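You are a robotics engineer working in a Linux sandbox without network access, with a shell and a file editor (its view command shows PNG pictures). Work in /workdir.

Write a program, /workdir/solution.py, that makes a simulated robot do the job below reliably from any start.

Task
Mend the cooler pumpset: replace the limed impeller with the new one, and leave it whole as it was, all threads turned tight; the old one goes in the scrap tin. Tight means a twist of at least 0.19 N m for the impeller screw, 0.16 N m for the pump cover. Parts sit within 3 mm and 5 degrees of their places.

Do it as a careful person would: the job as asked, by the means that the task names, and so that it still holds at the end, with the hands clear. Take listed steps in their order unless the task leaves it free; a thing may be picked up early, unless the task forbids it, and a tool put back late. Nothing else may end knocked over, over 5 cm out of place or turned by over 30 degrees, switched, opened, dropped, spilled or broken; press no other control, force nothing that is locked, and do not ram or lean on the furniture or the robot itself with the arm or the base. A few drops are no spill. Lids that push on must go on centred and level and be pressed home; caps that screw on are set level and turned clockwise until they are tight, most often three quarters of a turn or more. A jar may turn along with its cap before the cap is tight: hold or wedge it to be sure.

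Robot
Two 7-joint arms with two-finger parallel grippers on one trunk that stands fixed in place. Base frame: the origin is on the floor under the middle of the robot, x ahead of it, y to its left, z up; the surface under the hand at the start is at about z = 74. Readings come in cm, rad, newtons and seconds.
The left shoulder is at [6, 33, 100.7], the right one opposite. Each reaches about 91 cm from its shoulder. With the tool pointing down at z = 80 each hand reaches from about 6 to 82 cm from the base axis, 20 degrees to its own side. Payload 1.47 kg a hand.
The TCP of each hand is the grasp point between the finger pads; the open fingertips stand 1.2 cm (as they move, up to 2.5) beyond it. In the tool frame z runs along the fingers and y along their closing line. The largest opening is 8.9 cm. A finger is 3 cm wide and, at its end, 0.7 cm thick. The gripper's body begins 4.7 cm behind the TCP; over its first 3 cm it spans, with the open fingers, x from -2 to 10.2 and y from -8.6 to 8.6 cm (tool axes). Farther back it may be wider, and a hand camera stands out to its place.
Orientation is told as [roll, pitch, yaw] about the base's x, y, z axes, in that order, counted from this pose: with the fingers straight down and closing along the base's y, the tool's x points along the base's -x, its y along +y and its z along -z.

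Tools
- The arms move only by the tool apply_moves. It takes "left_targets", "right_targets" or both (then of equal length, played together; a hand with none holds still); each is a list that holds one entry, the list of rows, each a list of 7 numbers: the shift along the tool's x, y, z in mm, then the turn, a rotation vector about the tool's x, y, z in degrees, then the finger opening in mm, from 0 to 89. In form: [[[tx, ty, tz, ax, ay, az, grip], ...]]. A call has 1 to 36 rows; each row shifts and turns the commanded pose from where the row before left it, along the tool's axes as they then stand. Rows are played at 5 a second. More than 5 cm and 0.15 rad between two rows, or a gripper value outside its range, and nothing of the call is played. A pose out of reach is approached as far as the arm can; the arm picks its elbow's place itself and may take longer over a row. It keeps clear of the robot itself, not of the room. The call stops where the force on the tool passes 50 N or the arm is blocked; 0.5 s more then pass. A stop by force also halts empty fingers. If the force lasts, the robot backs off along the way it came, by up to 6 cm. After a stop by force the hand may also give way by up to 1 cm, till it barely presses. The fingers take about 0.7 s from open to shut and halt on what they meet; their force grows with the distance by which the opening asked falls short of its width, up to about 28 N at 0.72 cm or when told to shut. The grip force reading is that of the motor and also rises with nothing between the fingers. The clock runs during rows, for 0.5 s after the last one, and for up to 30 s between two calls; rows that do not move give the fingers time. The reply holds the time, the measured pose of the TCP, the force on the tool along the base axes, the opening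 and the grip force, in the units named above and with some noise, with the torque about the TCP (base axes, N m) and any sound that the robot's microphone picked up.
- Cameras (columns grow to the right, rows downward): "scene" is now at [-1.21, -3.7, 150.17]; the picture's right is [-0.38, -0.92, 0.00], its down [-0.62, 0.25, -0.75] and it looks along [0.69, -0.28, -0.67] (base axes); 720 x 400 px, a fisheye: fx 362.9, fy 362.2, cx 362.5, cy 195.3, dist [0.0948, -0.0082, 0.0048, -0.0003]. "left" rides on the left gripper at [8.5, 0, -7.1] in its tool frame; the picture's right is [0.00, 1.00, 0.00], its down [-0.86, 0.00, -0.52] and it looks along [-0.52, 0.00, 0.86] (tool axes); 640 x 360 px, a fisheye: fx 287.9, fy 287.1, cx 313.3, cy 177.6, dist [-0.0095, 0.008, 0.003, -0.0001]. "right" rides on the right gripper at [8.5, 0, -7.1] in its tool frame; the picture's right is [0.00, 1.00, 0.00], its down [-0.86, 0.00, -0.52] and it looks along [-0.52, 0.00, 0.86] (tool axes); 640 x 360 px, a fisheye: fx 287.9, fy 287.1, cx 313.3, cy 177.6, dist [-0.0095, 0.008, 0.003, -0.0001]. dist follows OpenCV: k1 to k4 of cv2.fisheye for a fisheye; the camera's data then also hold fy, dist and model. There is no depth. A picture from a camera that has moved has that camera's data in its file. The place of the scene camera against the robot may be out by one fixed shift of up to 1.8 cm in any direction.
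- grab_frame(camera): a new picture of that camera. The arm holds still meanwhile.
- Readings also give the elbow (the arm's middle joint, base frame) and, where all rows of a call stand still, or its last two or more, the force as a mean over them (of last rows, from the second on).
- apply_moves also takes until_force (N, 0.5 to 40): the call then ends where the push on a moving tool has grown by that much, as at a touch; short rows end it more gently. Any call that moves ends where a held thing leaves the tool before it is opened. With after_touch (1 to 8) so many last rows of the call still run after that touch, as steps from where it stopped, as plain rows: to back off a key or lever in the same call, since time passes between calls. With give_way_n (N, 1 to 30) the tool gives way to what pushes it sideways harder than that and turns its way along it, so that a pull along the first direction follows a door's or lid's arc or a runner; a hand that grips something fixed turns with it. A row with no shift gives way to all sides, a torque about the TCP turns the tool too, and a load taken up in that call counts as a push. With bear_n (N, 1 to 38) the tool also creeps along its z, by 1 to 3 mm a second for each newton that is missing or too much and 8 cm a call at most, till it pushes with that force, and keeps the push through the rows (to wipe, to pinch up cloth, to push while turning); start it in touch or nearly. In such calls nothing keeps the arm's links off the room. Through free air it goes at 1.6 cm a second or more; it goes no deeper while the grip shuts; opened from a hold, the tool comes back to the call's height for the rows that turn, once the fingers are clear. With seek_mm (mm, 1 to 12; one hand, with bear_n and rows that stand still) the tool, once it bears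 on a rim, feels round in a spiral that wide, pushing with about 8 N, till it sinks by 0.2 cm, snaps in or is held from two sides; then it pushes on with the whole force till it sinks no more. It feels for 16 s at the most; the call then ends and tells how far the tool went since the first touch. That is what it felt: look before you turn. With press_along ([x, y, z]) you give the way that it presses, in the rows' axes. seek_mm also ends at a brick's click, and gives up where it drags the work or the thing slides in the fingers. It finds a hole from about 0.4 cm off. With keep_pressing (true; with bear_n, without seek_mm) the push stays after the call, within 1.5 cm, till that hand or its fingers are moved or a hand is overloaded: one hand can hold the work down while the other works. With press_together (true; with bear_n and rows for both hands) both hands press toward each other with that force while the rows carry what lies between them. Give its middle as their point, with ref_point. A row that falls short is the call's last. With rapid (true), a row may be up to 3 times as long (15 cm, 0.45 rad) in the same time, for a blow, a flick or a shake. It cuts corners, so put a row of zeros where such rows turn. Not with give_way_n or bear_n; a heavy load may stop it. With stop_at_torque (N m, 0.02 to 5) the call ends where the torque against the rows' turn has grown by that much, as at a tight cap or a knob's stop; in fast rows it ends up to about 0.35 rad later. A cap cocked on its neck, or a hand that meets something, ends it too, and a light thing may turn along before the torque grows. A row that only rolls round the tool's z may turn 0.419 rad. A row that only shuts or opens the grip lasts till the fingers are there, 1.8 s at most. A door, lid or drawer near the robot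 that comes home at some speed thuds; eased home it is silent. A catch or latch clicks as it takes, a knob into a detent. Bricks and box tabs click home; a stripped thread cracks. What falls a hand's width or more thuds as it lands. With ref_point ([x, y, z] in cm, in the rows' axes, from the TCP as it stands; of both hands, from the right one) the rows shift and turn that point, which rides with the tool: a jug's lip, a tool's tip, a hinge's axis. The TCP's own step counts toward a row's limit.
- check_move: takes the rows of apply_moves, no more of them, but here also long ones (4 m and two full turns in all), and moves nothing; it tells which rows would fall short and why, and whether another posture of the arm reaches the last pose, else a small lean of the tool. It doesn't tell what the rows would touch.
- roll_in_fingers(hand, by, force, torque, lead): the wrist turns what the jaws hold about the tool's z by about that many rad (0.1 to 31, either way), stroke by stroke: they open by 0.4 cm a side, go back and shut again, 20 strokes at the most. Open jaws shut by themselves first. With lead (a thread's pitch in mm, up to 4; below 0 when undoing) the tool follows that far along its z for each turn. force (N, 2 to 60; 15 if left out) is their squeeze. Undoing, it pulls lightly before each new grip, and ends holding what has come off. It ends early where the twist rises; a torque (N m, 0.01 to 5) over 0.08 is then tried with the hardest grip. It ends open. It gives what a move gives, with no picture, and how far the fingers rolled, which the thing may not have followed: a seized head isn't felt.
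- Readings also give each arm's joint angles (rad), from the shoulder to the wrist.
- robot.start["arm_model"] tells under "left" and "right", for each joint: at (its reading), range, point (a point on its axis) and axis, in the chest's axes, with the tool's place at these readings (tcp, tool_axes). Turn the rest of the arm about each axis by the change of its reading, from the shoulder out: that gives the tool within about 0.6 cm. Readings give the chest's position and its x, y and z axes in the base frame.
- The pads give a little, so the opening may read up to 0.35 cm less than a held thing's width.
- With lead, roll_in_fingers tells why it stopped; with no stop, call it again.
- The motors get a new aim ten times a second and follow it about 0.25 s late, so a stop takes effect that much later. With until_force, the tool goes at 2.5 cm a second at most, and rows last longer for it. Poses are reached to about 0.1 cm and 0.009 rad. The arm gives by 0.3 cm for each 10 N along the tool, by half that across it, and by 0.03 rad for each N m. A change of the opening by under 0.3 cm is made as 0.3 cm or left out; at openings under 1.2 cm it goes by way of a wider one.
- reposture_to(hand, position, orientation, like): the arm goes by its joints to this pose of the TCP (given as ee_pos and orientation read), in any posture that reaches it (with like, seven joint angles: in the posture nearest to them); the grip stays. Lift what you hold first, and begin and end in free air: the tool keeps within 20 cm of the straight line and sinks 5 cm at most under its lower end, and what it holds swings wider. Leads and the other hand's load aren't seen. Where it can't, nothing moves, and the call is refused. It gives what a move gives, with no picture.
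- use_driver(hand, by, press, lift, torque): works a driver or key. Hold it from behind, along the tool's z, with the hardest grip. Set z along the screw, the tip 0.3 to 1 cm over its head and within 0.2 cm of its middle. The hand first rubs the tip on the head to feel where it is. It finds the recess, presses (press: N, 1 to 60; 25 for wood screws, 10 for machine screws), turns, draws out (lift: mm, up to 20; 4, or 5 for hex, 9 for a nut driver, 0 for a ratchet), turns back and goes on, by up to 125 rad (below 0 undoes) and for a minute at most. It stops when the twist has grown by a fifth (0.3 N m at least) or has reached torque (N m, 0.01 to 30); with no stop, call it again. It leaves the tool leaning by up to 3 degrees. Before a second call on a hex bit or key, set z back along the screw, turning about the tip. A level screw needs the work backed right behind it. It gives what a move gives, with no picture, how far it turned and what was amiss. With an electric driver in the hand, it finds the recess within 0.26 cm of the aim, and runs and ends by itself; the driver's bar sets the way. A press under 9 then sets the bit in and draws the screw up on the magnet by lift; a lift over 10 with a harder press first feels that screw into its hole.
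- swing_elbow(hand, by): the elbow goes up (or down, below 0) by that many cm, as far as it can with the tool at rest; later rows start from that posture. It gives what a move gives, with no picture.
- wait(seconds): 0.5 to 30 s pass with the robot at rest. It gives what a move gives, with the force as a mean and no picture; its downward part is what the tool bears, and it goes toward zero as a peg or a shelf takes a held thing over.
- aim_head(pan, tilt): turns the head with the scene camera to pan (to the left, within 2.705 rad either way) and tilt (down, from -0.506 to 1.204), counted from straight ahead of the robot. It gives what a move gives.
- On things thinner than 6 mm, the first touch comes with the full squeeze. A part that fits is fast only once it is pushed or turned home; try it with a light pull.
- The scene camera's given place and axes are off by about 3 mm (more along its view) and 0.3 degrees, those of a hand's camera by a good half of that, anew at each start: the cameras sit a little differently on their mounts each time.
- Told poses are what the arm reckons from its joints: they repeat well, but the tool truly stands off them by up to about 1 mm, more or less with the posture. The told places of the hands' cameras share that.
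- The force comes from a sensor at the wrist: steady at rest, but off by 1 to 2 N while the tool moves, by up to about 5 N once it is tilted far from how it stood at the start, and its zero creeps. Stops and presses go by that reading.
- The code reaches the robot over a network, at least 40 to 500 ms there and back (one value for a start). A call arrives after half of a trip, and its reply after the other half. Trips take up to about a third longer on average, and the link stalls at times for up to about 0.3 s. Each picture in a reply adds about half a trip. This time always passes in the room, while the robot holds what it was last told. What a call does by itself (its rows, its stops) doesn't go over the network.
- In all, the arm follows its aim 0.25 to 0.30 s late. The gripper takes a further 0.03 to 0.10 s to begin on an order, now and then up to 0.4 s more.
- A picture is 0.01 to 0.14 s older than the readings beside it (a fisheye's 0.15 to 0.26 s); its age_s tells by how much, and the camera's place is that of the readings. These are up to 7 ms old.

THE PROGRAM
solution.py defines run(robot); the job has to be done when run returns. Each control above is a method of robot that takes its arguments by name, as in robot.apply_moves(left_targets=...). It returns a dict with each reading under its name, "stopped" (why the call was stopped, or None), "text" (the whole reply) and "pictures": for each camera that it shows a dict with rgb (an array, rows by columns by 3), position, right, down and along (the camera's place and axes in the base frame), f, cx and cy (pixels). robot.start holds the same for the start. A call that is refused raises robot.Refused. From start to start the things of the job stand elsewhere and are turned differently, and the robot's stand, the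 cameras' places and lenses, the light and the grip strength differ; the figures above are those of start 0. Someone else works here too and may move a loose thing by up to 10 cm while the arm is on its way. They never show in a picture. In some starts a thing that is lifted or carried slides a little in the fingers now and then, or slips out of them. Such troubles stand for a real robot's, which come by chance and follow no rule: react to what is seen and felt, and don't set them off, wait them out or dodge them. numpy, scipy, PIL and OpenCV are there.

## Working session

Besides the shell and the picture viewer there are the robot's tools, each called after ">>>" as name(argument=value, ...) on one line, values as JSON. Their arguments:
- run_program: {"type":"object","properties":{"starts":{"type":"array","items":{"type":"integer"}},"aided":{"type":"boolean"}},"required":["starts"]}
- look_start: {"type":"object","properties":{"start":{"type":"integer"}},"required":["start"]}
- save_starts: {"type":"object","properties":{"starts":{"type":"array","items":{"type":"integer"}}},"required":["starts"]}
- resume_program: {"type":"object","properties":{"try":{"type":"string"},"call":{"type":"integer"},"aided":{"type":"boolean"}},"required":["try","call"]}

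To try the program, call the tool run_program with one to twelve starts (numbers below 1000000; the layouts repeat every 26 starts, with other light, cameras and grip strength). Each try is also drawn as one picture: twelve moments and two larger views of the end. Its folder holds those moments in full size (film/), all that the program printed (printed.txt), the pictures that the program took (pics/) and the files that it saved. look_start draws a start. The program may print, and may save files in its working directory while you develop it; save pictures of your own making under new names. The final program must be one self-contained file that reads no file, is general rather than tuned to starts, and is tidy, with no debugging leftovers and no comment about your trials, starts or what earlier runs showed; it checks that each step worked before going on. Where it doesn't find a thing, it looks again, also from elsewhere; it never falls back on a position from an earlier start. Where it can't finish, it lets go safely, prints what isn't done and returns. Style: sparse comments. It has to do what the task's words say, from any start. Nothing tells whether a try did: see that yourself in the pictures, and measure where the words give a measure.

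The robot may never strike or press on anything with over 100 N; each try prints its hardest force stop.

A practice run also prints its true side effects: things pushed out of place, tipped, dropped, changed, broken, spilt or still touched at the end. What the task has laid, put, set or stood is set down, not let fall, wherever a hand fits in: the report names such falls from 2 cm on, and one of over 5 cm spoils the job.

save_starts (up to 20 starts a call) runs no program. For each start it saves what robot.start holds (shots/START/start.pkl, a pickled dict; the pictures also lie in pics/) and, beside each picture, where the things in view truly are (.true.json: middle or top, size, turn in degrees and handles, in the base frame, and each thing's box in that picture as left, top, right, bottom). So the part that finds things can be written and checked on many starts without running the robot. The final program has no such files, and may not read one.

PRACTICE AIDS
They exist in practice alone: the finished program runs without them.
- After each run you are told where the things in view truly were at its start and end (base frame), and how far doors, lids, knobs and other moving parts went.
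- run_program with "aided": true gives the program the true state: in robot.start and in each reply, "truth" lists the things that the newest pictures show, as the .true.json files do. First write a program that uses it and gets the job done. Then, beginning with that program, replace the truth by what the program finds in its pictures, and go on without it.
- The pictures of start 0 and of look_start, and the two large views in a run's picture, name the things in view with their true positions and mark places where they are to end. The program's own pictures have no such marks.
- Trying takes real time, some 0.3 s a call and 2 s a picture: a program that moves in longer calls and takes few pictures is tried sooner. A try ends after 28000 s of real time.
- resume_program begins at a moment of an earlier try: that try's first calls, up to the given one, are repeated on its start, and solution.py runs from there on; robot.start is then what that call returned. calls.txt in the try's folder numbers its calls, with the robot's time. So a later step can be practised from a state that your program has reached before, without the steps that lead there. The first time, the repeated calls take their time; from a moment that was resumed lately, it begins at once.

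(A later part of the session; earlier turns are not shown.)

```bash
cd /workdir && cat main1.py; cat mont.py; cat summ.py; python3 summ.py; ls shots/0 shots/0/pics; ls runs
```

```text
def run(robot):
    b = Bot(robot)
    h='right'; b.grip[h]=0
    az=np.radians(25); ax=np.array([-np.sin(az),np.cos(az),0])
    R=Rot.from_rotvec(-ax*np.radians(8)).as_matrix()@down(0)
    tip=np.array([65,-5,92.2+0.5])
    for i in range(2):
        b.go(h, tip-R[:,2]*7.19, R, step=0.5); b.hand(h,0); b.show(h)
    print([ (t['name'],t.get('centre')) for t in b.last['truth']])
    r=b.call('use_driver', hand=h, by=-3, press=10, lift=4); b.show(h,'drv'); extra(r)
    print([ (t['name'],t.get('centre'),t['yaw']) for t in b.last['truth']])
    tr(b,h,['driver','impeller screw','limed'])
    r=b.call('use_driver', hand=h, by=-6.28, press=10, lift=4); b.show(h,'drv'); extra(r); tr(b,h,['driver','impeller screw','limed'])
    r=b.call('use_driver', hand=h, by=15, press=10, lift=4, torque=0.38); b.show(h,'drv'); extra(r); tr(b,h,['driver','impeller screw','limed'])
import sys,cv2,numpy as np
# usage: mont.py out scale cols rot(0/1) files[:x0,y0,x1,y1]...
out,sc,cols,rot=sys.argv[1],float(sys.argv[2]),int(sys.argv[3]),int(sys.argv[4])
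ims=[]
for a in sys.argv[5:]:
    f,_,c=a.partition(':')
    im=cv2.imread(f)
    if c:
        x0,y0,x1,y1=map(int,c.split(',')); im=im[y0:y1,x0:x1]
    if rot: im=im[::-1,::-1]
    im=cv2.resize(im,None,fx=sc,fy=sc,interpolation=cv2.INTER_CUBIC)
    cv2.putText(im,f.split('/')[-1][:-4],(4,14),0,0.5,(0,255,255),1)
    ims.append(im)
h=max(i.shape[0] for i in ims); w=max(i.shape[1] for i in ims)
rows=-(-len(ims)//cols)
W=np.zeros((rows*h,cols*w,3),np.uint8)
for k,i in enumerate(ims): W[k//cols*h:k//cols*h+i.shape[0],k%cols*w:k%cols*w+i.shape[1]]=i
cv2.imwrite(out,W)
import json,pickle,glob
for s in range(26):
    d=pickle.load(open(f'shots/{s}/start.pkl','rb'))
    T={}
    for c in ['scene','left','right']:
        for t in json.load(open(f'shots/{s}/pics/000_{c}.true.json'))['things']:
            T[t['name']]=t
    print(s,'L',d['left_ee_pos'],'R',d['right_ee_pos'],d['head pan, tilt'],d['chest position'], d['left_orientation'],d['right_orientation'])
    for n,t in T.items(): print('    ',n,t.get('centre',t.get('top')),t['size'],t['yaw'],t.get('foot_top_z'))
0 L [36.63, 13.86, 117.74] R [35.16, -17.23, 112.39] [-0.391, 0.73] [0.01, 0.0, 100.7] [0.0, 0.0, 0.0] [0.0, 0.0, 0.002]
     new impeller [43.8, -19.0, 75.4] [3.7, 3.7, 2.8] -116.0 [74.0, 76.8]
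     pump cover [65.0, -5.0, 90.6] [5.6, 5.6, 3.8] -90.0 [88.7, 92.5]
     pump strainer [65.0, -5.0, 91.3] [6.9, 6.9, 7.6] -90.0 [87.5, 95.1]
     kpump scrap [58.8, 13.2, 74.4] [12.4, 9.4] -75.0 None
1 L [37.54, 10.85, 115.23] R [35.06, -17.4, 119.26] [-0.429, 0.449] [-0.01, 0.01, 100.71] [0.002, 0.002, 0.0] [-0.003, 0.002, -0.002]
     new impeller [47.8, -23.1, 75.4] [3.7, 3.7, 2.8] 95.0 [74.0, 76.8]
     pump cover [65.0, -10.0, 90.6] [5.6, 5.6, 3.8] -90.0 [88.7, 92.5]
     pump strainer [65.0, -10.0, 91.3] [6.9, 6.9, 7.6] -90.0 [87.5, 95.1]
     kpump scrap [60.7, 18.5, 74.4] [12.4, 9.4] -53.0 None
2 L [35.59, 16.37, 114.47] R [36.53, -14.33, 113.78] [-0.323, 0.78] [-0.02, 0.0, 100.71] [0.002, 0.0, 0.002] [0.002, 0.0, -0.003]
     new impeller [51.7, -17.9, 75.4] [3.7, 3.7, 2.8] 44.0 [74.0, 76.8]
     pump cover [65.0, 0.0, 90.6] [5.6, 5.6, 3.8] -90.0 [88.7, 92.5]
     pump strainer [65.0, 0.0, 91.3] [6.9, 6.9, 7.6] -90.0 [87.5, 95.1]
     kpump scrap [69.0, 30.1, 74.4] [12.4, 9.4] -95.0 None
3 L [36.62, 13.82, 110.29] R [35.32, -16.83, 120.07] [0.141, 0.787] [-0.02, -0.01, 100.68] [-0.002, -0.002, -0.005] [0.002, 0.0, 0.002]
     new impeller [52.9, -19.2, 75.4] [3.7, 3.7, 2.8] -167.0 [74.0, 76.8]
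     pump cover [65.0, -5.0, 90.6] [5.6, 5.6, 3.8] -90.0 [88.7, 92.5]
     pump strainer [65.0, -5.0, 91.3] [6.9, 6.9, 7.6] -90.0 [87.5, 95.1]
     kpump scrap [58.0, 20.9, 74.4] [12.4, 9.4] -107.0 None
     scrap tin [58.0, 20.9, 75.6] [13.0, 10.0, 3.2] -107.0 [74.0, 77.2]
4 L [37.58, 27.05, 110.68] R [39.88, -54.4, 116.37] [0.456, 0.836] [0.0, 0.01, 100.71] [0.0, -0.004, 0.003] [0.002, 0.0, 0.0]
     new impeller [51.9, 1.9, 75.4] [3.7, 3.7, 2.8] 11.0 [74.0, 76.8]
     pump cover [65.0, 5.0, 90.6] [5.6, 5.6, 3.8] -90.0 [88.7, 92.5]
     pump strainer [65.0, 5.0, 91.3] [6.9, 6.9, 7.6] -90.0 [87.5, 95.1]
     kpump scrap [67.1, 35.5, 74.4] [12.4, 9.4] -121.0 None
5 L [36.74, 13.66, 116.91] R [35.36, -16.78, 115.65] [0.159, 0.941] [-0.01, -0.01, 100.68] [0.0, 0.002, 0.002] [0.0, 0.0, 0.0]
     new impeller [45.4, -19.8, 75.4] [3.7, 3.7, 2.8] -34.0 [74.0, 76.8]
     pump cover [65.0, -5.0, 90.6] [5.6, 5.6, 3.8] -90.0 [88.7, 92.5]
     pump strainer [65.0, -5.0, 91.3] [6.9, 6.9, 7.6] -90.0 [87.5, 95.1]
     kpump scrap [62.9, 14.4, 74.4] [12.4, 9.4] -127.0 None
6 L [37.81, 10.27, 113.4] R [35.44, -16.62, 120.77] [0.019, 0.829] [-0.01, 0.0, 100.69] [0.0, 0.0, 0.0] [-0.003, -0.001, 0.002]
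     new impeller [60.6, -24.5, 75.4] [3.7, 3.7, 2.8] 86.0 [74.0, 76.8]
     pump cover [65.0, -10.0, 90.6] [5.6, 5.6, 3.8] -90.0 [88.7, 92.5]
     pump strainer [65.0, -10.0, 91.3] [6.9, 6.9, 7.6] -90.0 [87.5, 95.1]
     kpump scrap [57.6, 23.6, 74.4] [12.4, 9.4] -113.0 None
7 L [38.23, 8.32, 115.59] R [36.13, -15.14, 110.82] [0.054, 0.827] [-0.01, -0.02, 100.69] [0.002, 0.0, 0.0] [0.0, 0.0, 0.002]
     new impeller [59.7, -23.2, 75.4] [3.7, 3.7, 2.8] -57.0 [74.0, 76.8]
     pump cover [65.0, -10.0, 90.6] [5.6, 5.6, 3.8] -90.0 [88.7, 92.5]
     pump strainer [65.0, -10.0, 91.3] [6.9, 6.9, 7.6] -90.0 [87.5, 95.1]
     kpump scrap [65.3, 20.6, 74.4] [12.4, 9.4] -98.0 None
8 L [35.59, 16.33, 116.08] R [35.9, -15.59, 120.8] [0.34, 0.365] [0.01, 0.01, 100.69] [0.0, 0.002, 0.002] [0.0, 0.001, 0.0]
     new impeller [76.9, -12.1, 75.4] [3.7, 3.7, 2.8] 62.0 [74.0, 76.8]
     pump cover [65.0, -5.0, 90.6] [5.6, 5.6, 3.8] -90.0 [88.7, 92.5]
     pump strainer [65.0, -5.0, 91.3] [6.9, 6.9, 7.6] -90.0 [87.5, 95.1]
     kpump scrap [73.0, 18.1, 74.4] [12.4, 9.4] -83.0 None
9 L [35.31, 16.99, 119.24] R [35.79, -15.86, 114.37] [0.082, 0.852] [0.01, 0.01, 100.7] [0.0, 0.001, 0.0] [0.0, -0.002, 0.004]
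     new impeller [53.0, -20.1, 75.4] [3.7, 3.7, 2.8] -168.0 [74.0, 76.8]
     pump cover [65.0, 0.0, 90.6] [5.6, 5.6, 3.8] -90.0 [88.7, 92.5]
     pump strainer [65.0, 0.0, 91.3] [6.9, 6.9, 7.6] -90.0 [87.5, 95.1]
     kpump scrap [74.1, 22.4, 74.4] [12.4, 9.4] -123.0 None
10 L [33.47, 20.29, 117.32] R [38.19, -8.59, 115.94] [0.661, 1.187] [-0.01, 0.01, 100.7] [0.0, 0.0, -0.002] [0.0, 0.0, 0.0]
     new impeller [53.4, -7.5, 75.4] [3.7, 3.7, 2.8] -167.0 [74.0, 76.8]
     pump cover [65.0, 5.0, 90.6] [5.6, 5.6, 3.8] -90.0 [88.7, 92.5]
     pump strainer [65.0, 5.0, 91.3] [6.9, 6.9, 7.6] -90.0 [87.5, 95.1]
     kpump scrap [59.4, 36.2, 74.4] [12.4, 9.4] -113.0 None
11 L [36.69, 13.8, 117.43] R [33.99, -19.61, 114.19] [0.555, 1.08] [0.01, -0.0, 100.7] [0.0, 0.0, 0.002] [-0.002, 0.0, 0.0]
     new impeller [49.2, -18.9, 75.4] [3.7, 3.7, 2.8] 52.0 [74.0, 76.8]
     pump cover [65.0, -10.0, 90.6] [5.6, 5.6, 3.8] -90.0 [88.7, 92.5]
     pump strainer [65.0, -10.0, 91.3] [6.9, 6.9, 7.6] -90.0 [87.5, 95.1]
     kpump scrap [63.5, 23.9, 74.4] [12.4, 9.4] -51.0 None
12 L [37.64, 10.84, 113.21] R [34.87, -17.83, 117.98] [0.393, 0.867] [-0.02, 0.0, 100.7] [0.0, 0.0, 0.0] [0.0, 0.0, 0.0]
     new impeller [70.2, -17.4, 75.4] [3.7, 3.7, 2.8] -94.0 [74.0, 76.8]
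     pump cover [65.0, -5.0, 90.6] [5.6, 5.6, 3.8] -90.0 [88.7, 92.5]
     pump strainer [65.0, -5.0, 91.3] [6.9, 6.9, 7.6] -90.0 [87.5, 95.1]
     kpump scrap [64.8, 19.2, 74.4] [12.4, 9.4] -70.0 None
13 L [37.07, 12.68, 118.89] R [33.82, -19.81, 117.22] [0.377, 0.363] [-0.01, -0.01, 100.71] [0.002, 0.0, 0.002] [0.002, 0.0, 0.0]
     new impeller [77.3, -19.0, 75.4] [3.7, 3.7, 2.8] -41.0 [74.0, 76.8]
     pump cover [65.0, -10.0, 90.6] [5.6, 5.6, 3.8] -90.0 [88.7, 92.5]
     pump strainer [65.0, -10.0, 91.3] [6.9, 6.9, 7.6] -90.0 [87.5, 95.1]
     kpump scrap [71.9, 15.9, 74.4] [12.4, 9.4] -69.0 None
14 L [36.26, 14.96, 119.58] R [36.04, -15.29, 119.41] [-0.394, 0.67] [-0.01, -0.01, 100.7] [0.0, 0.0, 0.003] [0.002, 0.0, 0.0]
     new impeller [56.0, -22.0, 75.4] [3.7, 3.7, 2.8] 47.0 [74.0, 76.8]
     pump cover [65.0, -5.0, 90.6] [5.6, 5.6, 3.8] -90.0 [88.7, 92.5]
     pump strainer [65.0, -5.0, 91.3] [6.9, 6.9, 7.6] -90.0 [87.5, 95.1]
     kpump scrap [57.9, 17.2, 74.4] [12.4, 9.4] -126.0 None
15 L [38.61, 6.47, 113.35] R [34.92, -17.78, 115.61] [-0.272, 0.881] [-0.02, -0.01, 100.68] [0.0, 0.0, 0.0] [0.0, 0.0, 0.0]
     new impeller [56.2, -28.8, 75.4] [3.7, 3.7, 2.8] 135.0 [74.0, 76.8]
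     pump cover [65.0, -10.0, 90.6] [5.6, 5.6, 3.8] -90.0 [88.7, 92.5]
     pump strainer [65.0, -10.0, 91.3] [6.9, 6.9, 7.6] -90.0 [87.5, 95.1]
     kpump scrap [60.3, 8.7, 74.4] [12.4, 9.4] -100.0 None
     scrap tin [60.3, 8.7, 75.6] [13.0, 10.0, 3.2] -100.0 [74.0, 77.2]
16 L [38.8, 25.28, 110.95] R [36.95, -13.08, 118.84] [0.367, 0.731] [0.01, 0.01, 100.72] [0.0, 0.0, 0.002] [0.0, -0.002, 0.002]
     new impeller [47.0, -6.5, 75.4] [3.7, 3.7, 2.8] 101.0 [74.0, 76.8]
     pump cover [65.0, 5.0, 90.6] [5.6, 5.6, 3.8] -90.0 [88.7, 92.5]
     pump strainer [65.0, 5.0, 91.3] [6.9, 6.9, 7.6] -90.0 [87.5, 95.1]
     kpump scrap [63.0, 30.2, 74.4] [12.4, 9.4] -121.0 None
     scrap tin [63.0, 30.2, 75.6] [13.0, 10.0, 3.2] -121.0 [74.0, 77.2]
17 L [38.26, 8.3, 117.94] R [34.58, -18.35, 111.16] [0.051, 0.92] [-0.0, -0.0, 100.7] [0.0, 0.0, 0.0] [0.0, 0.0, 0.002]
     new impeller [57.2, -18.2, 75.4] [3.7, 3.7, 2.8] -148.0 [74.0, 76.8]
     pump cover [70.0, -15.0, 90.6] [5.6, 5.6, 3.8] -90.0 [88.7, 92.5]
     pump strainer [70.0, -15.0, 91.3] [6.9, 6.9, 7.6] -90.0 [87.5, 95.1]
     kpump scrap [73.9, 15.6, 74.4] [12.4, 9.4] -99.0 None
18 L [35.52, 16.53, 111.53] R [36.34, -14.5, 116.83] [-0.14, 0.834] [-0.0, 0.0, 100.71] [0.001, 0.0, 0.002] [-0.001, 0.002, 0.004]
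     new impeller [51.5, -24.4, 75.4] [3.7, 3.7, 2.8] 28.0 [74.0, 76.8]
     pump cover [65.0, 0.0, 90.6] [5.6, 5.6, 3.8] -90.0 [88.7, 92.5]
     pump strainer [65.0, 0.0, 91.3] [6.9, 6.9, 7.6] -90.0 [87.5, 95.1]
     kpump scrap [66.3, 19.1, 74.4] [12.4, 9.4] -95.0 None
19 L [37.75, 10.4, 113.96] R [36.12, -15.08, 111.71] [-0.035, 0.815] [0.01, -0.01, 100.71] [0.002, 0.0, 0.0] [0.0, 0.0, 0.0]
     new impeller [54.2, -11.1, 75.4] [3.7, 3.7, 2.8] -137.0 [74.0, 76.8]
     pump cover [65.0, -10.0, 90.6] [5.6, 5.6, 3.8] -90.0 [88.7, 92.5]
     pump strainer [65.0, -10.0, 91.3] [6.9, 6.9, 7.6] -90.0 [87.5, 95.1]
     kpump scrap [77.7, 14.9, 74.4] [12.4, 9.4] -91.0 None
20 L [34.35, 18.8, 111.72] R [37.31, -11.78, 114.28] [-0.351, 0.939] [0.0, 0.01, 100.71] [0.0, 0.0, 0.0] [-0.002, 0.002, 0.0]
     new impeller [50.4, -6.8, 75.4] [3.7, 3.7, 2.8] 108.0 [74.0, 76.8]
     pump cover [65.0, 0.0, 90.6] [5.6, 5.6, 3.8] -90.0 [88.7, 92.5]
     pump strainer [65.0, 0.0, 91.3] [6.9, 6.9, 7.6] -90.0 [87.5, 95.1]
     kpump scrap [68.8, 22.3, 74.4] [12.4, 9.4] -85.0 None
21 L [37.49, 11.37, 111.56] R [36.03, -15.41, 116.21] [0.449, 0.801] [0.0, -0.0, 100.7] [0.0, 0.0, 0.0] [0.002, 0.0, 0.0]
     new impeller [70.3, -23.3, 75.4] [3.7, 3.7, 2.8] -123.0 [74.0, 76.8]
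     pump cover [65.0, -10.0, 90.6] [5.6, 5.6, 3.8] -90.0 [88.7, 92.5]
     pump strainer [65.0, -10.0, 91.3] [6.9, 6.9, 7.6] -90.0 [87.5, 95.1]
     kpump scrap [63.6, 25.3, 74.4] [12.4, 9.4] -67.0 None
22 L [37.04, 12.67, 120.11] R [37.26, -12.13, 113.02] [0.016, 0.757] [-0.01, -0.0, 100.72] [0.0, 0.0, -0.001] [0.0, 0.0, 0.0]
     new impeller [72.7, -18.2, 75.4] [3.7, 3.7, 2.8] 6.0 [74.0, 76.8]
     pump cover [65.0, -5.0, 90.6] [5.6, 5.6, 3.8] -90.0 [88.7, 92.5]
     pump strainer [65.0, -5.0, 91.3] [6.9, 6.9, 7.6] -90.0 [87.5, 95.1]
     kpump scrap [73.5, 27.4, 74.4] [12.4, 9.4] -93.0 None
23 L [37.58, 11.0, 119.46] R [33.38, -20.51, 120.79] [-0.038, 0.773] [0.01, -0.02, 100.71] [0.0, 0.0, 0.0] [0.0, 0.0, 0.0]
     new impeller [71.3, -21.3, 75.4] [3.7, 3.7, 2.8] 121.0 [74.0, 76.8]
     pump cover [65.0, -10.0, 90.6] [5.6, 5.6, 3.8] -90.0 [88.7, 92.5]
     pump strainer [65.0, -10.0, 91.3] [6.9, 6.9, 7.6] -90.0 [87.5, 95.1]
     kpump scrap [73.7, 7.5, 74.4] [12.4, 9.4] -104.0 None
24 L [36.56, 14.14, 117.41] R [37.06, -12.55, 114.33] [0.084, 0.869] [0.02, -0.0, 100.71] [0.0, -0.002, 0.0] [0.0, 0.0, 0.0]
     new impeller [38.5, -13.7, 75.4] [3.7, 3.7, 2.8] 10.0 [74.0, 76.8]
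     pump cover [65.0, 0.0, 90.6] [5.6, 5.6, 3.8] -90.0 [88.7, 92.5]
     pump strainer [65.0, 0.0, 91.3] [6.9, 6.9, 7.6] -90.0 [87.5, 95.1]
     kpump scrap [69.0, 19.2, 74.4] [12.4, 9.4] -57.0 None
25 L [37.88, 9.96, 112.01] R [36.35, -14.49, 115.91] [-0.047, 0.813] [-0.01, 0.01, 100.7] [0.0, 0.0, 0.002] [0.0, 0.0, 0.002]
     new impeller [50.1, -6.8, 75.4] [3.7, 3.7, 2.8] -2.0 [74.0, 76.8]
     pump cover [65.0, -10.0, 90.6] [5.6, 5.6, 3.8] -90.0 [88.7, 92.5]
     pump strainer [65.0, -10.0, 91.3] [6.9, 6.9, 7.6] -90.0 [87.5, 95.1]
     kpump scrap [71.2, 12.4, 74.4] [12.4, 9.4] -100.0 None
shots/0:
pics
start.pkl

shots/0/pics:
000_left.json
000_left.png
000_left.true.json
000_right.json
000_right.png
000_right.true.json
000_scene.json
000_scene.png
000_scene.true.json
003_start0
004_start0
005_start0
006_start0
007_start0
008_start0
009_start0
010_start0
011_start0
012_start0
013_start0
014_start0
015_start0
016_start0
```

```bash
cd /workdir && cat joint.py; cat colstat.py; ls runs/016_start0 runs/016_start0/pics runs/016_start0/film; ls runs/00[3-9]_start0/pics | head -100; cat shots/3/pics/000_right.true.json
```

```text
import pickle,json,numpy as np,cv2
from geo import *
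def table_rgb(p):
    X,Y=np.meshgrid(np.arange(28,84,2.),np.arange(-45,45,2.))
    P=np.stack([X,Y,np.full_like(X,74)],-1).reshape(-1,3)
    uv=project(p,P); H,W=p['rgb'].shape[:2]
    ok=(uv[:,0]>60)&(uv[:,0]<W-60)&(uv[:,1]>2)&(uv[:,1]<H-2)
    c=p['rgb'][uv[ok,1].astype(int),uv[ok,0].astype(int)].astype(float)
    return np.median(c,0)
tiles=[]
for s in range(26):
    d=pickle.load(open(f'shots/{s}/start.pkl','rb'))
    p=d['pictures']['right']
    T={}
    for c in ['scene','left','right']:
        for t in json.load(open(f'shots/{s}/pics/000_{c}.true.json'))['things']: T[t['name']]=t
    t=table_rgb(p); n=cv2.GaussianBlur(p['rgb'].astype(np.float32),(0,0),0.8)/t
    c=np.array(T['pump strainer']['centre'])
    pts={'blue':c+[-2,0,2.2],'imp':np.array(T['new impeller']['centre'])+[-0.9,0,0.5],'tin':np.array(T['kpump scrap']['top']),'board':[c[0]-5,c[1]-4.5,76],'block':[c[0]+2,c[1]-23,77],'yel':[c[0]+4,c[1]-27,84]}
    out=[]
    for k,X in pts.items():
        u,v=np.round(project(p,X)).astype(int)
        if 0<u<640 and 0<v<360:
            q=n[v,u]; out.append('%s %.2f %.2f %.2f'%(k,*q))
    print(s,t.astype(int),' | '.join(out))
    X,Y=np.meshgrid(np.arange(112,14,-0.4),np.arange(70,-70,-0.4),indexing='ij')
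    uv=project(p,np.stack([X,Y+c[1],np.full_like(X,74)],-1)).astype(np.float32)
    tiles.append(cv2.remap(np.clip(n*128,0,255).astype(np.uint8)[:,:,::-1].copy(),uv[...,0],uv[...,1],cv2.INTER_LINEAR))
while len(tiles)%5: tiles.append(tiles[0]*0)
cv2.imwrite('v/a.png',np.vstack([np.hstack(tiles[i:i+5]) for i in range(0,len(tiles),5)]))
runs/016_start0:
calls.txt
film
film.png
pics
printed.txt
solution.py

runs/016_start0/film:
00_0s.png
01_18s.png
02_36s.png
03_53s.png
04_69s.png
05_88s.png
06_106s.png
07_152s.png
08_225s.png
09_263s.png
10_333s.png
11_406s.png

runs/016_start0/pics:
176_right.json
176_right.png
183_right.json
183_right.png
186_right.json
186_right.png
189_right.json
189_right.png
runs/003_start0/pics:
000_left.json
000_left.png
000_right.json
000_right.png
000_scene.json
000_scene.png
002_left.json
002_left.png
004_left.json
004_left.png
007_left.json
007_left.png
009_left.json
009_left.png
013_right.json
013_right.png
015_right.json
015_right.png
018_right.json
018_right.png
020_right.json
020_right.png
023_right.json
023_right.png
025_right.json
025_right.png
028_right.json
028_right.png
030_right.json
030_right.png

runs/004_start0/pics:
000_left.json
000_left.png
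000_right.json
000_right.png
000_scene.json
000_scene.png
050_right.json
050_right.png
054_right.json
054_right.png
057_right.json
057_right.png
059_right.json
059_right.png
071_right.json
071_right.png
083_right.json
083_right.png
087_right.json
087_right.png
089_right.json
089_right.png

runs/005_start0/pics:
096_right.json
096_right.png
102_right.json
102_right.png
107_right.json
107_right.png
113_right.json
113_right.png
118_right.json
118_right.png
121_right.json
121_right.png
124_right.json
124_right.png
127_right.json
127_right.png
130_right.json
130_right.png

runs/006_start0/pics:
129_right.json
129_right.png
131_right.json
131_right.png
141_right.json
141_right.png
145_right.json
145_right.png
147_right.json
147_right.png
151_right.json
151_right.png
154_right.json
154_right.png

runs/007_start0/pics:
166_right.json
166_right.png
177_right.json
177_right.png
191_right.json
191_right.png

{"time_s": 0.0, "things": [{"name": "new impeller", "centre": [52.9, -19.2, 75.4], "size": [3.7, 3.7, 2.8], "yaw": -167.0, "tilt": 0, "foot_top_z": [74.0, 76.8], "box": [293, 145, 311, 163]}, {"name": "pump cover", "centre": [65.0, -5.0, 90.6], "size": [5.6, 5.6, 3.8], "yaw": -90.0, "tilt": 0, "foot_top_z": [88.7, 92.5], "box": [365, 234, 385, 254]}, {"name": "pump strainer", "centre": [65.0, -5.0, 91.3], "size": [6.9, 6.9, 7.6], "yaw": -90.0, "tilt": 0, "foot_top_z": [87.5, 95.1], "box": [355, 226, 399, 275]}, {"name": "kpump scrap", "top": [58.0, 20.9, 74.4], "size": [12.4, 9.4], "yaw": -107.0}, {"name": "scrap tin", "centre": [58.0, 20.9, 75.6], "size": [13.0, 10.0, 3.2], "yaw": -107.0, "tilt": 0, "foot_top_z": [74.0, 77.2], "box": [442, 151, 501, 204]}]}
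```

```bash
cd /workdir && python3 mont.py v/a.png 0.8 3 0 shots/0/pics/000_scene.png shots/0/pics/000_right.png shots/0/pics/000_left.png shots/12/pics/000_scene.png shots/12/pics/000_right.png shots/12/pics/000_left.png shots/10/pics/000_scene.png shots/10/pics/000_right.png shots/10/pics/000_left.png shots/17/pics/000_scene.png shots/17/pics/000_right.png shots/17/pics/000_left.png
```

```text
(no output)
```

View /workdir/v/a.png

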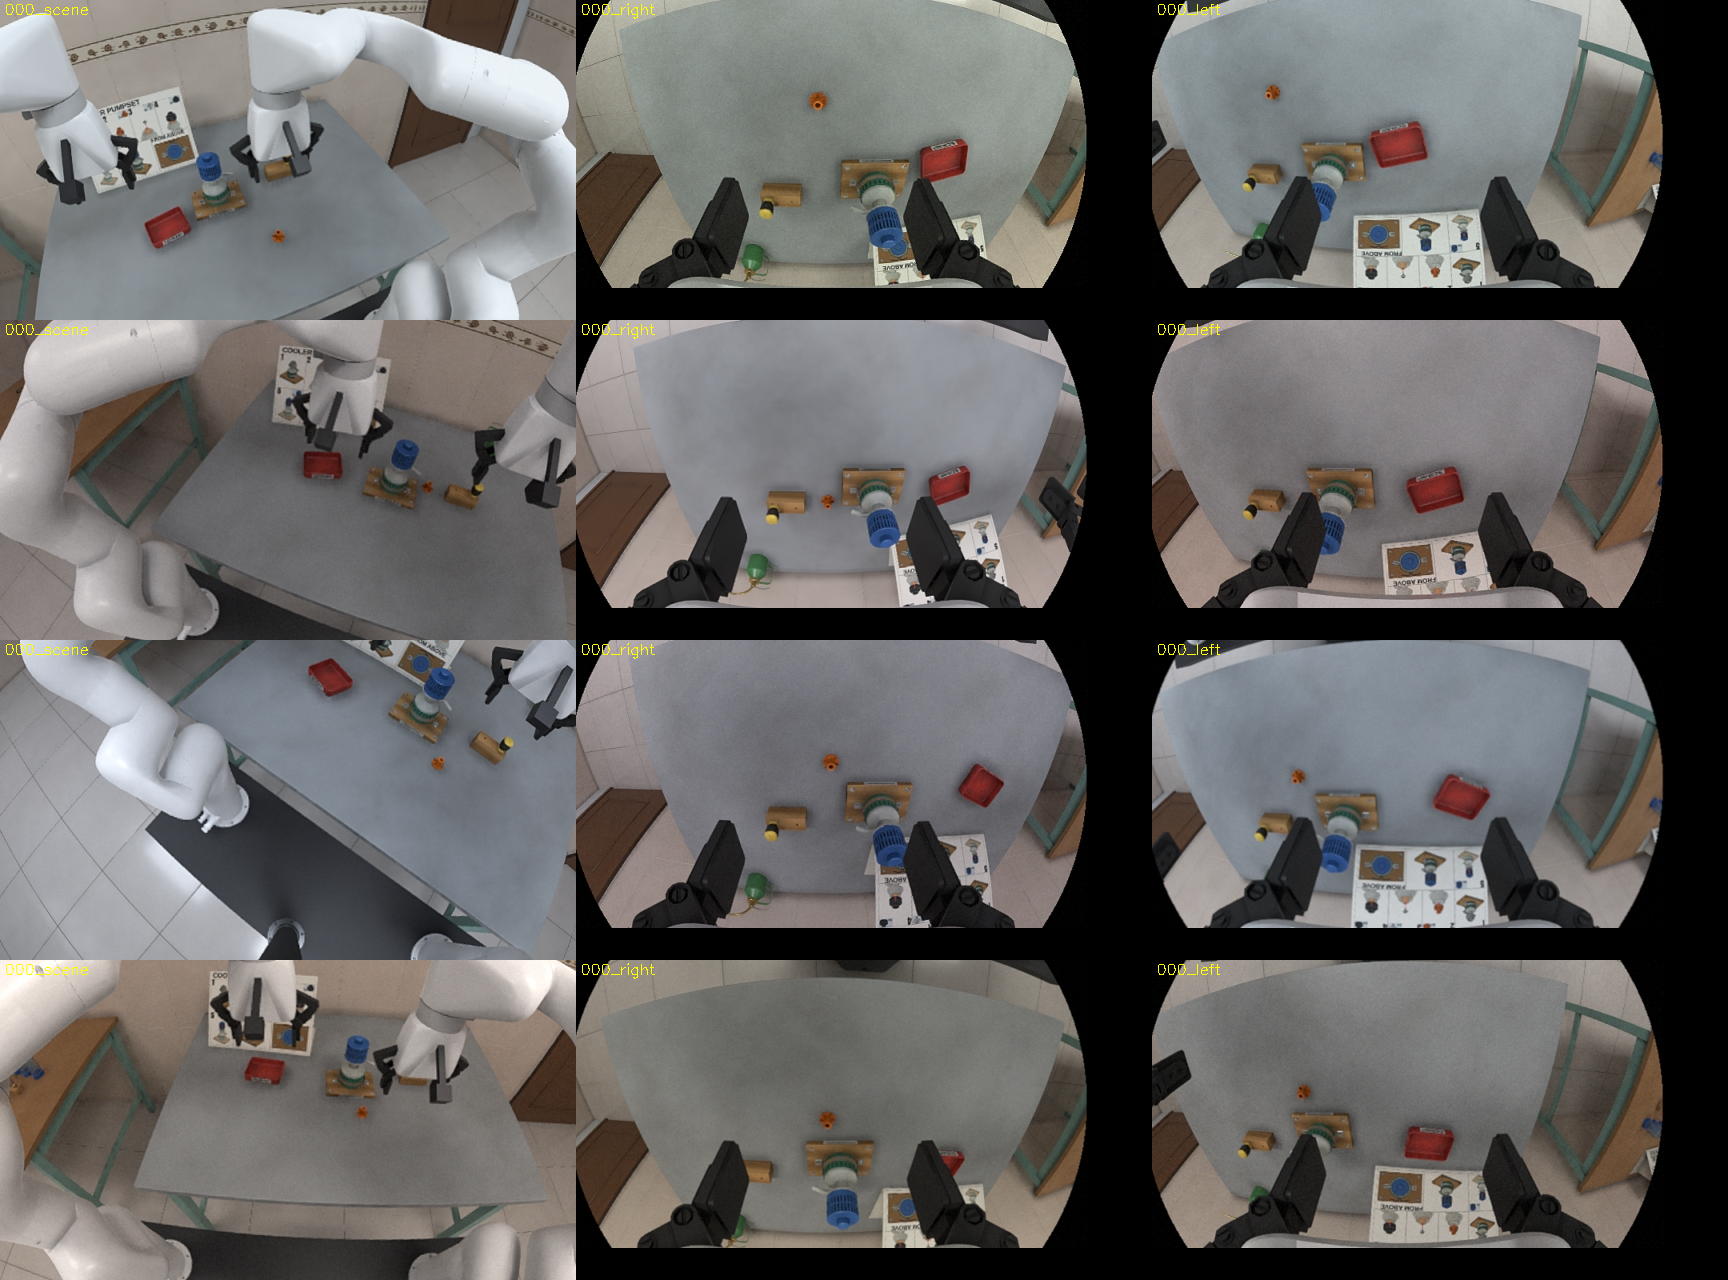

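```bash
cd /workdir && ls runs/*/pics/*.png | wc -l; python3 mont.py v/a.png 0.75 4 1 runs/003_start0/pics/0[0-3][2-9]_*.png runs/003_start0/pics/020_right.png runs/003_start0/pics/030_right.png runs/004_start0/pics/0[5-8]*.png
```

```text
119
```

View /workdir/v/a.png

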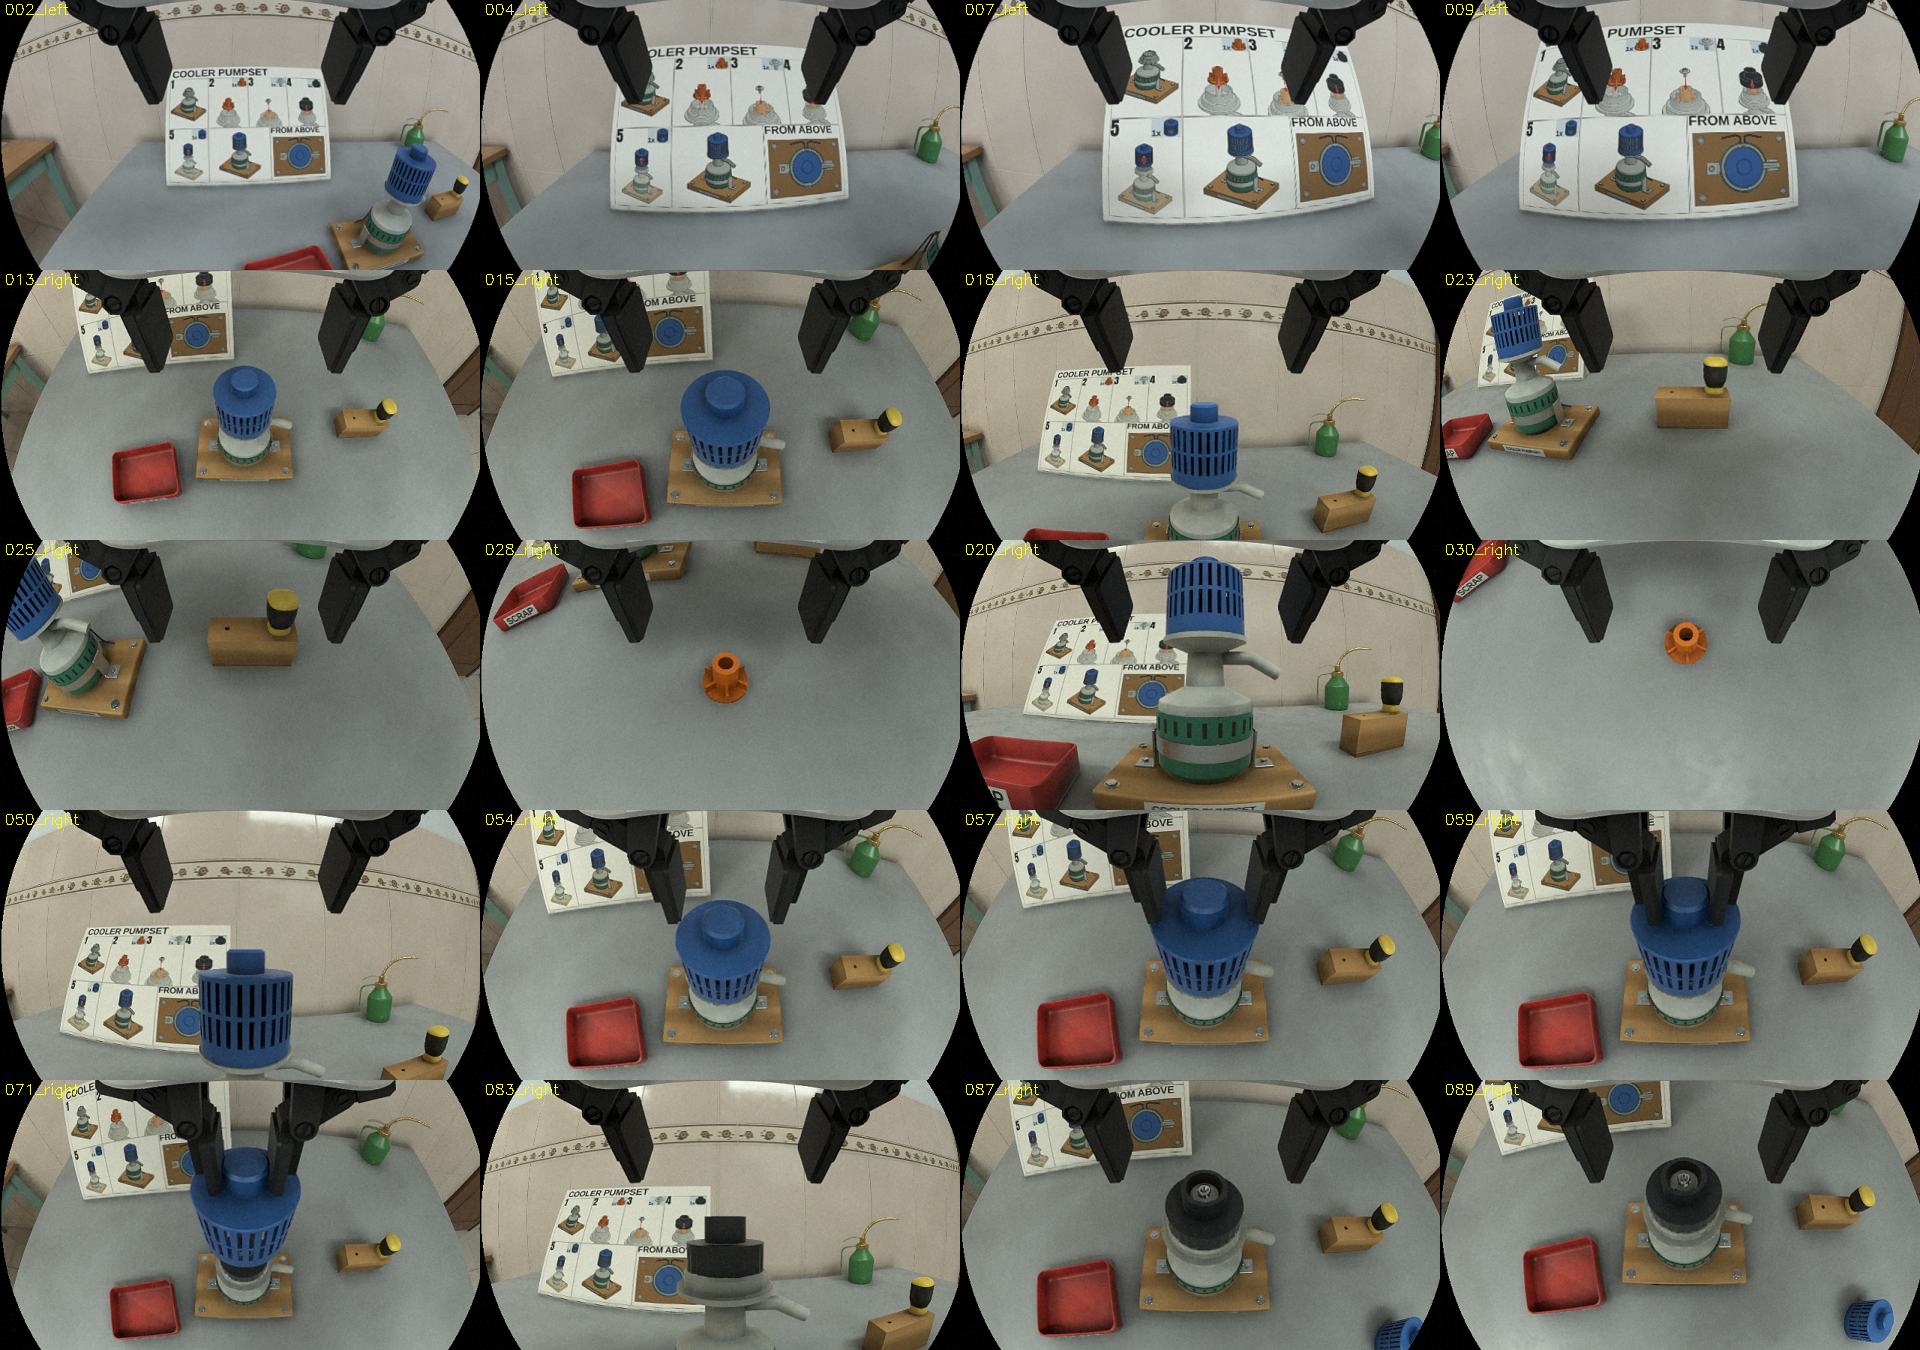

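```bash
cd /workdir && ls runs/*/pics/*.png | sed -n 26,119p | tr '\n' ' '; python3 mont.py v/a.png 0.6 5 1 $(ls runs/*/pics/*.png | sed -n 26,60p)
```

```text
runs/004_start0/pics/089_right.png runs/005_start0/pics/096_right.png runs/005_start0/pics/102_right.png runs/005_start0/pics/107_right.png runs/005_start0/pics/113_right.png runs/005_start0/pics/118_right.png runs/005_start0/pics/121_right.png runs/005_start0/pics/124_right.png runs/005_start0/pics/127_right.png runs/005_start0/pics/130_right.png runs/006_start0/pics/129_right.png runs/006_start0/pics/131_right.png runs/006_start0/pics/141_right.png runs/006_start0/pics/145_right.png runs/006_start0/pics/147_right.png runs/006_start0/pics/151_right.png runs/006_start0/pics/154_right.png runs/007_start0/pics/166_right.png runs/007_start0/pics/177_right.png runs/007_start0/pics/191_right.png runs/008_start0/pics/163_right.png runs/008_start0/pics/166_right.png runs/008_start0/pics/170_right.png runs/008_start0/pics/172_right.png runs/008_start0/pics/175_right.png runs/008_start0/pics/178_right.png runs/008_start0/pics/180_right.png runs/008_start0/pics/183_right.png runs/008_start0/pics/186_right.png runs/008_start0/pics/189_right.png runs/009_start0/pics/184_right.png runs/009_start0/pics/190_right.png runs/009_start0/pics/192_right.png runs/009_start0/pics/196_right.png runs/009_start0/pics/203_right.png runs/009_start0/pics/206_right.png runs/009_start0/pics/209_right.png runs/009_start0/pics/212_right.png runs/009_start0/pics/215_right.png runs/009_start0/pics/218_right.png runs/009_start0/pics/220_right.png runs/009_start0/pics/222_right.png runs/010_start0/pics/224_right.png runs/010_start0/pics/229_right.png runs/010_start0/pics/231_right.png runs/010_start0/pics/234_right.png runs/010_start0/pics/240_right.png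 runs/010_start0/pics/242_right.png runs/010_start0/pics/245_right.png runs/010_start0/pics/253_right.png runs/010_start0/pics/258_right.png runs/010_start0/pics/264_right.png runs/010_start0/pics/269_right.png runs/010_start0/pics/274_right.png runs/011_start0/pics/282_right.png runs/011_start0/pics/287_right.png runs/011_start0/pics/289_right.png runs/011_start0/pics/292_right.png runs/011_start0/pics/305_right.png runs/011_start0/pics/307_right.png runs/011_start0/pics/310_right.png runs/011_start0/pics/312_right.png runs/011_start0/pics/315_right.png runs/011_start0/pics/317_right.png runs/011_start0/pics/320_right.png runs/011_start0/pics/322_right.png runs/011_start0/pics/325_right.png runs/012_start0/pics/326_right.png runs/012_start0/pics/339_right.png runs/012_start0/pics/341_right.png runs/012_start0/pics/348_right.png runs/012_start0/pics/355_right.png runs/012_start0/pics/361_right.png runs/012_start0/pics/367_right.png runs/012_start0/pics/373_right.png runs/013_start0/pics/342_right.png runs/013_start0/pics/358_right.png runs/013_start0/pics/361_right.png runs/013_start0/pics/381_right.png runs/013_start0/pics/386_right.png runs/013_start0/pics/388_right.png runs/013_start0/pics/403_right.png runs/014_start0/pics/404_right.png runs/014_start0/pics/414_right.png runs/014_start0/pics/417_right.png runs/014_start0/pics/431_right.png runs/014_start0/pics/446_right.png runs/015_start0/pics/419_right.png runs/015_start0/pics/427_right.png runs/015_start0/pics/444_right.png runs/016_start0/pics/176_right.png runs/016_start0/pics/183_right.png runs/016_start0/pics/186_right.png runs/016_start0/pics/189_right.png 
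```

View /workdir/v/a.png

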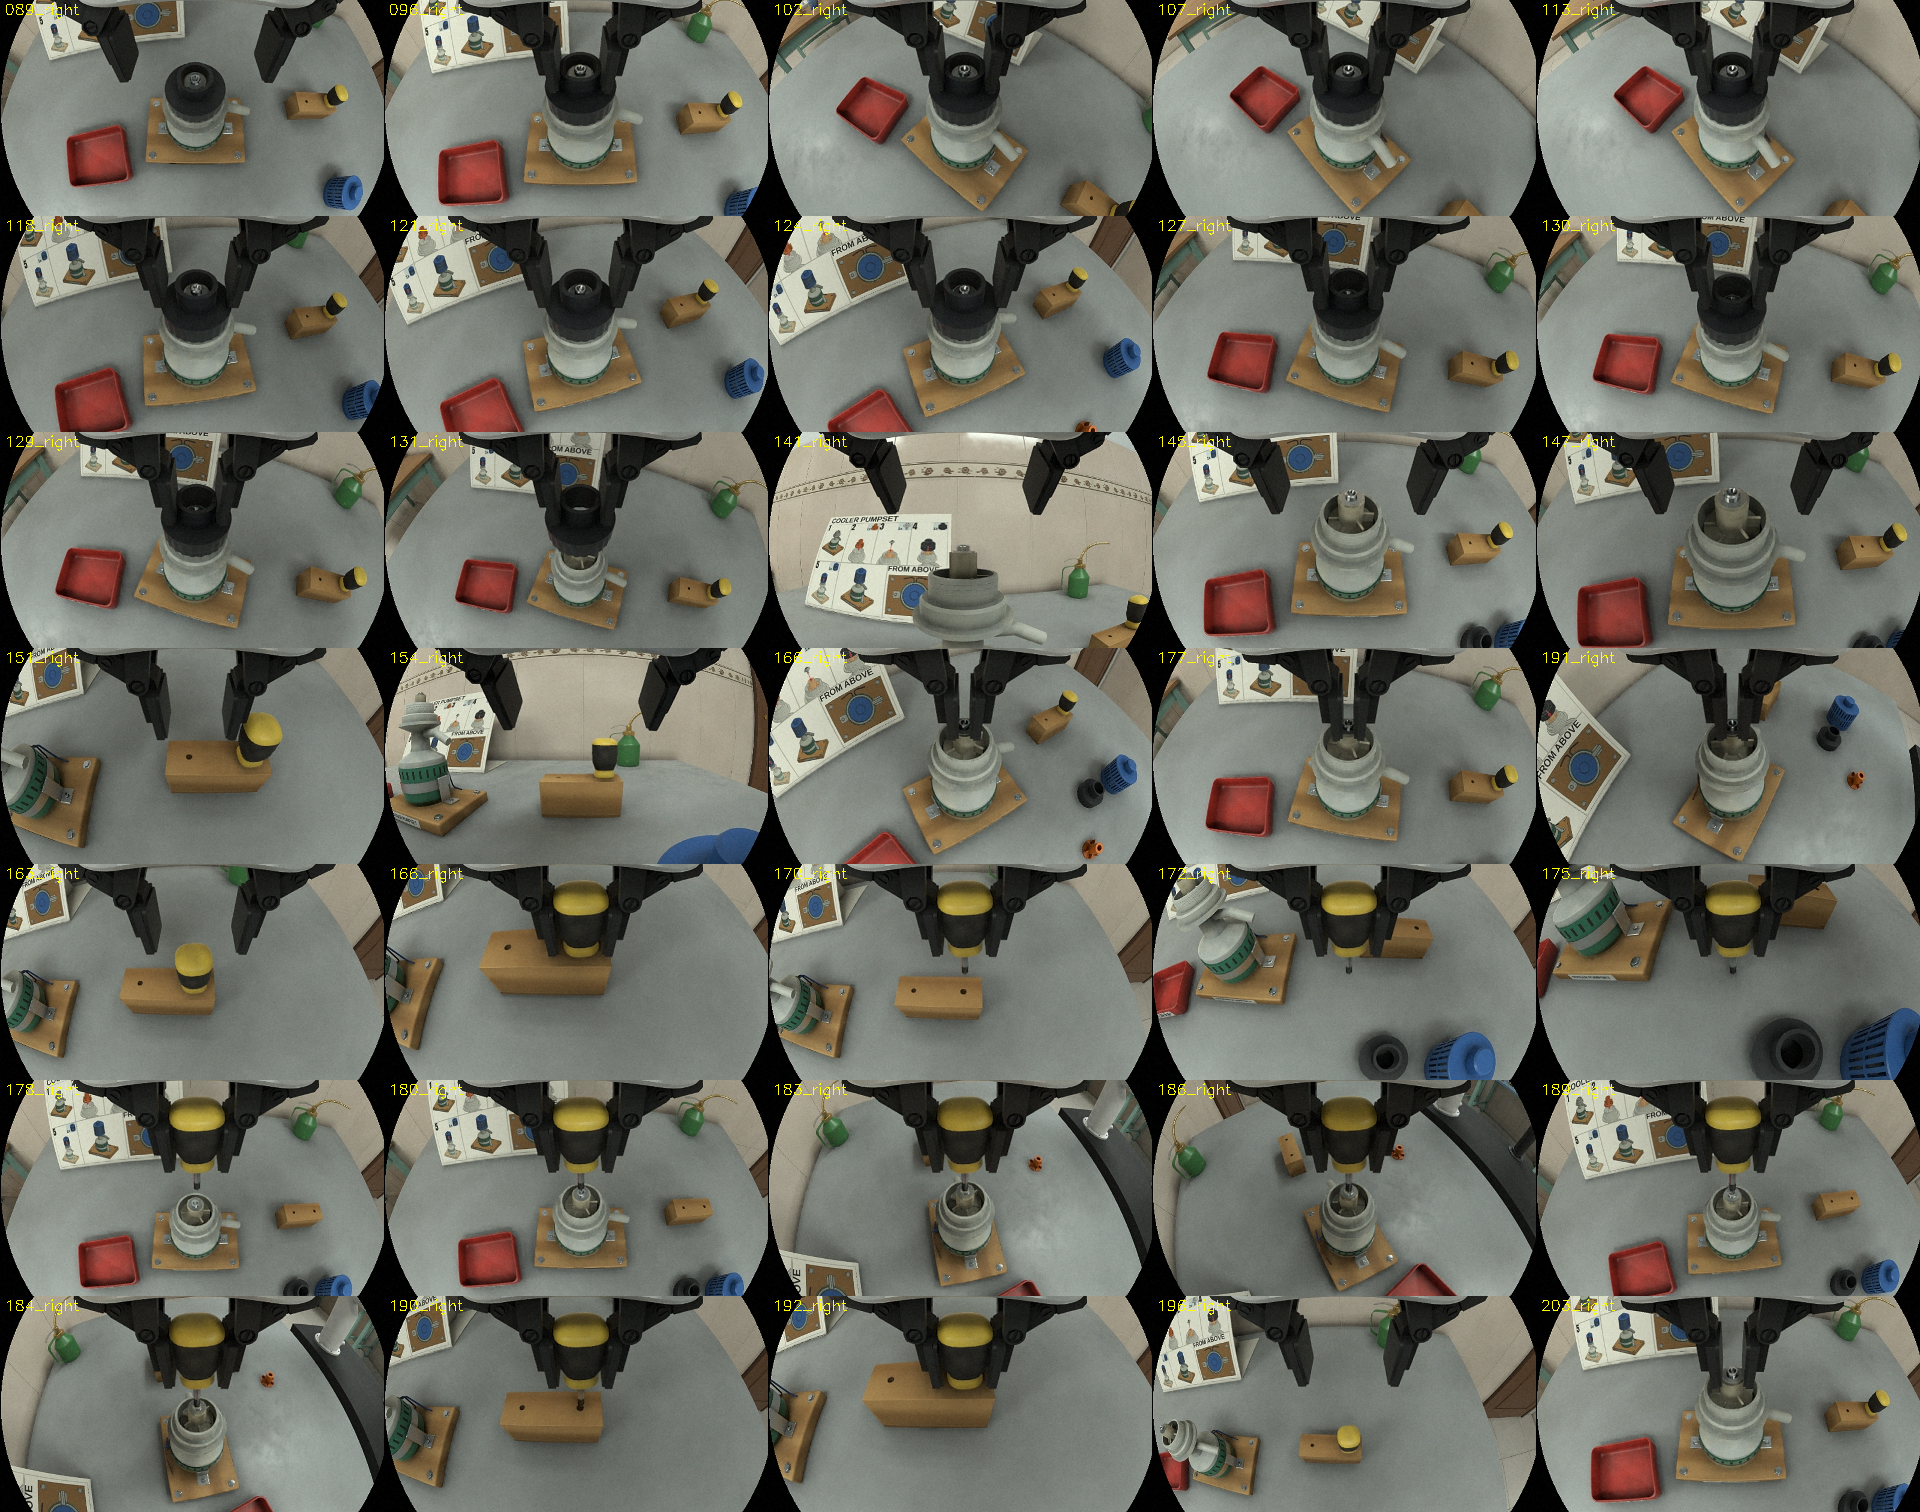

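```bash
cd /workdir && python3 mont.py v/a.png 0.6 5 1 $(ls runs/*/pics/*.png | sed -n 61,100p)
```

```text
(no output)
```

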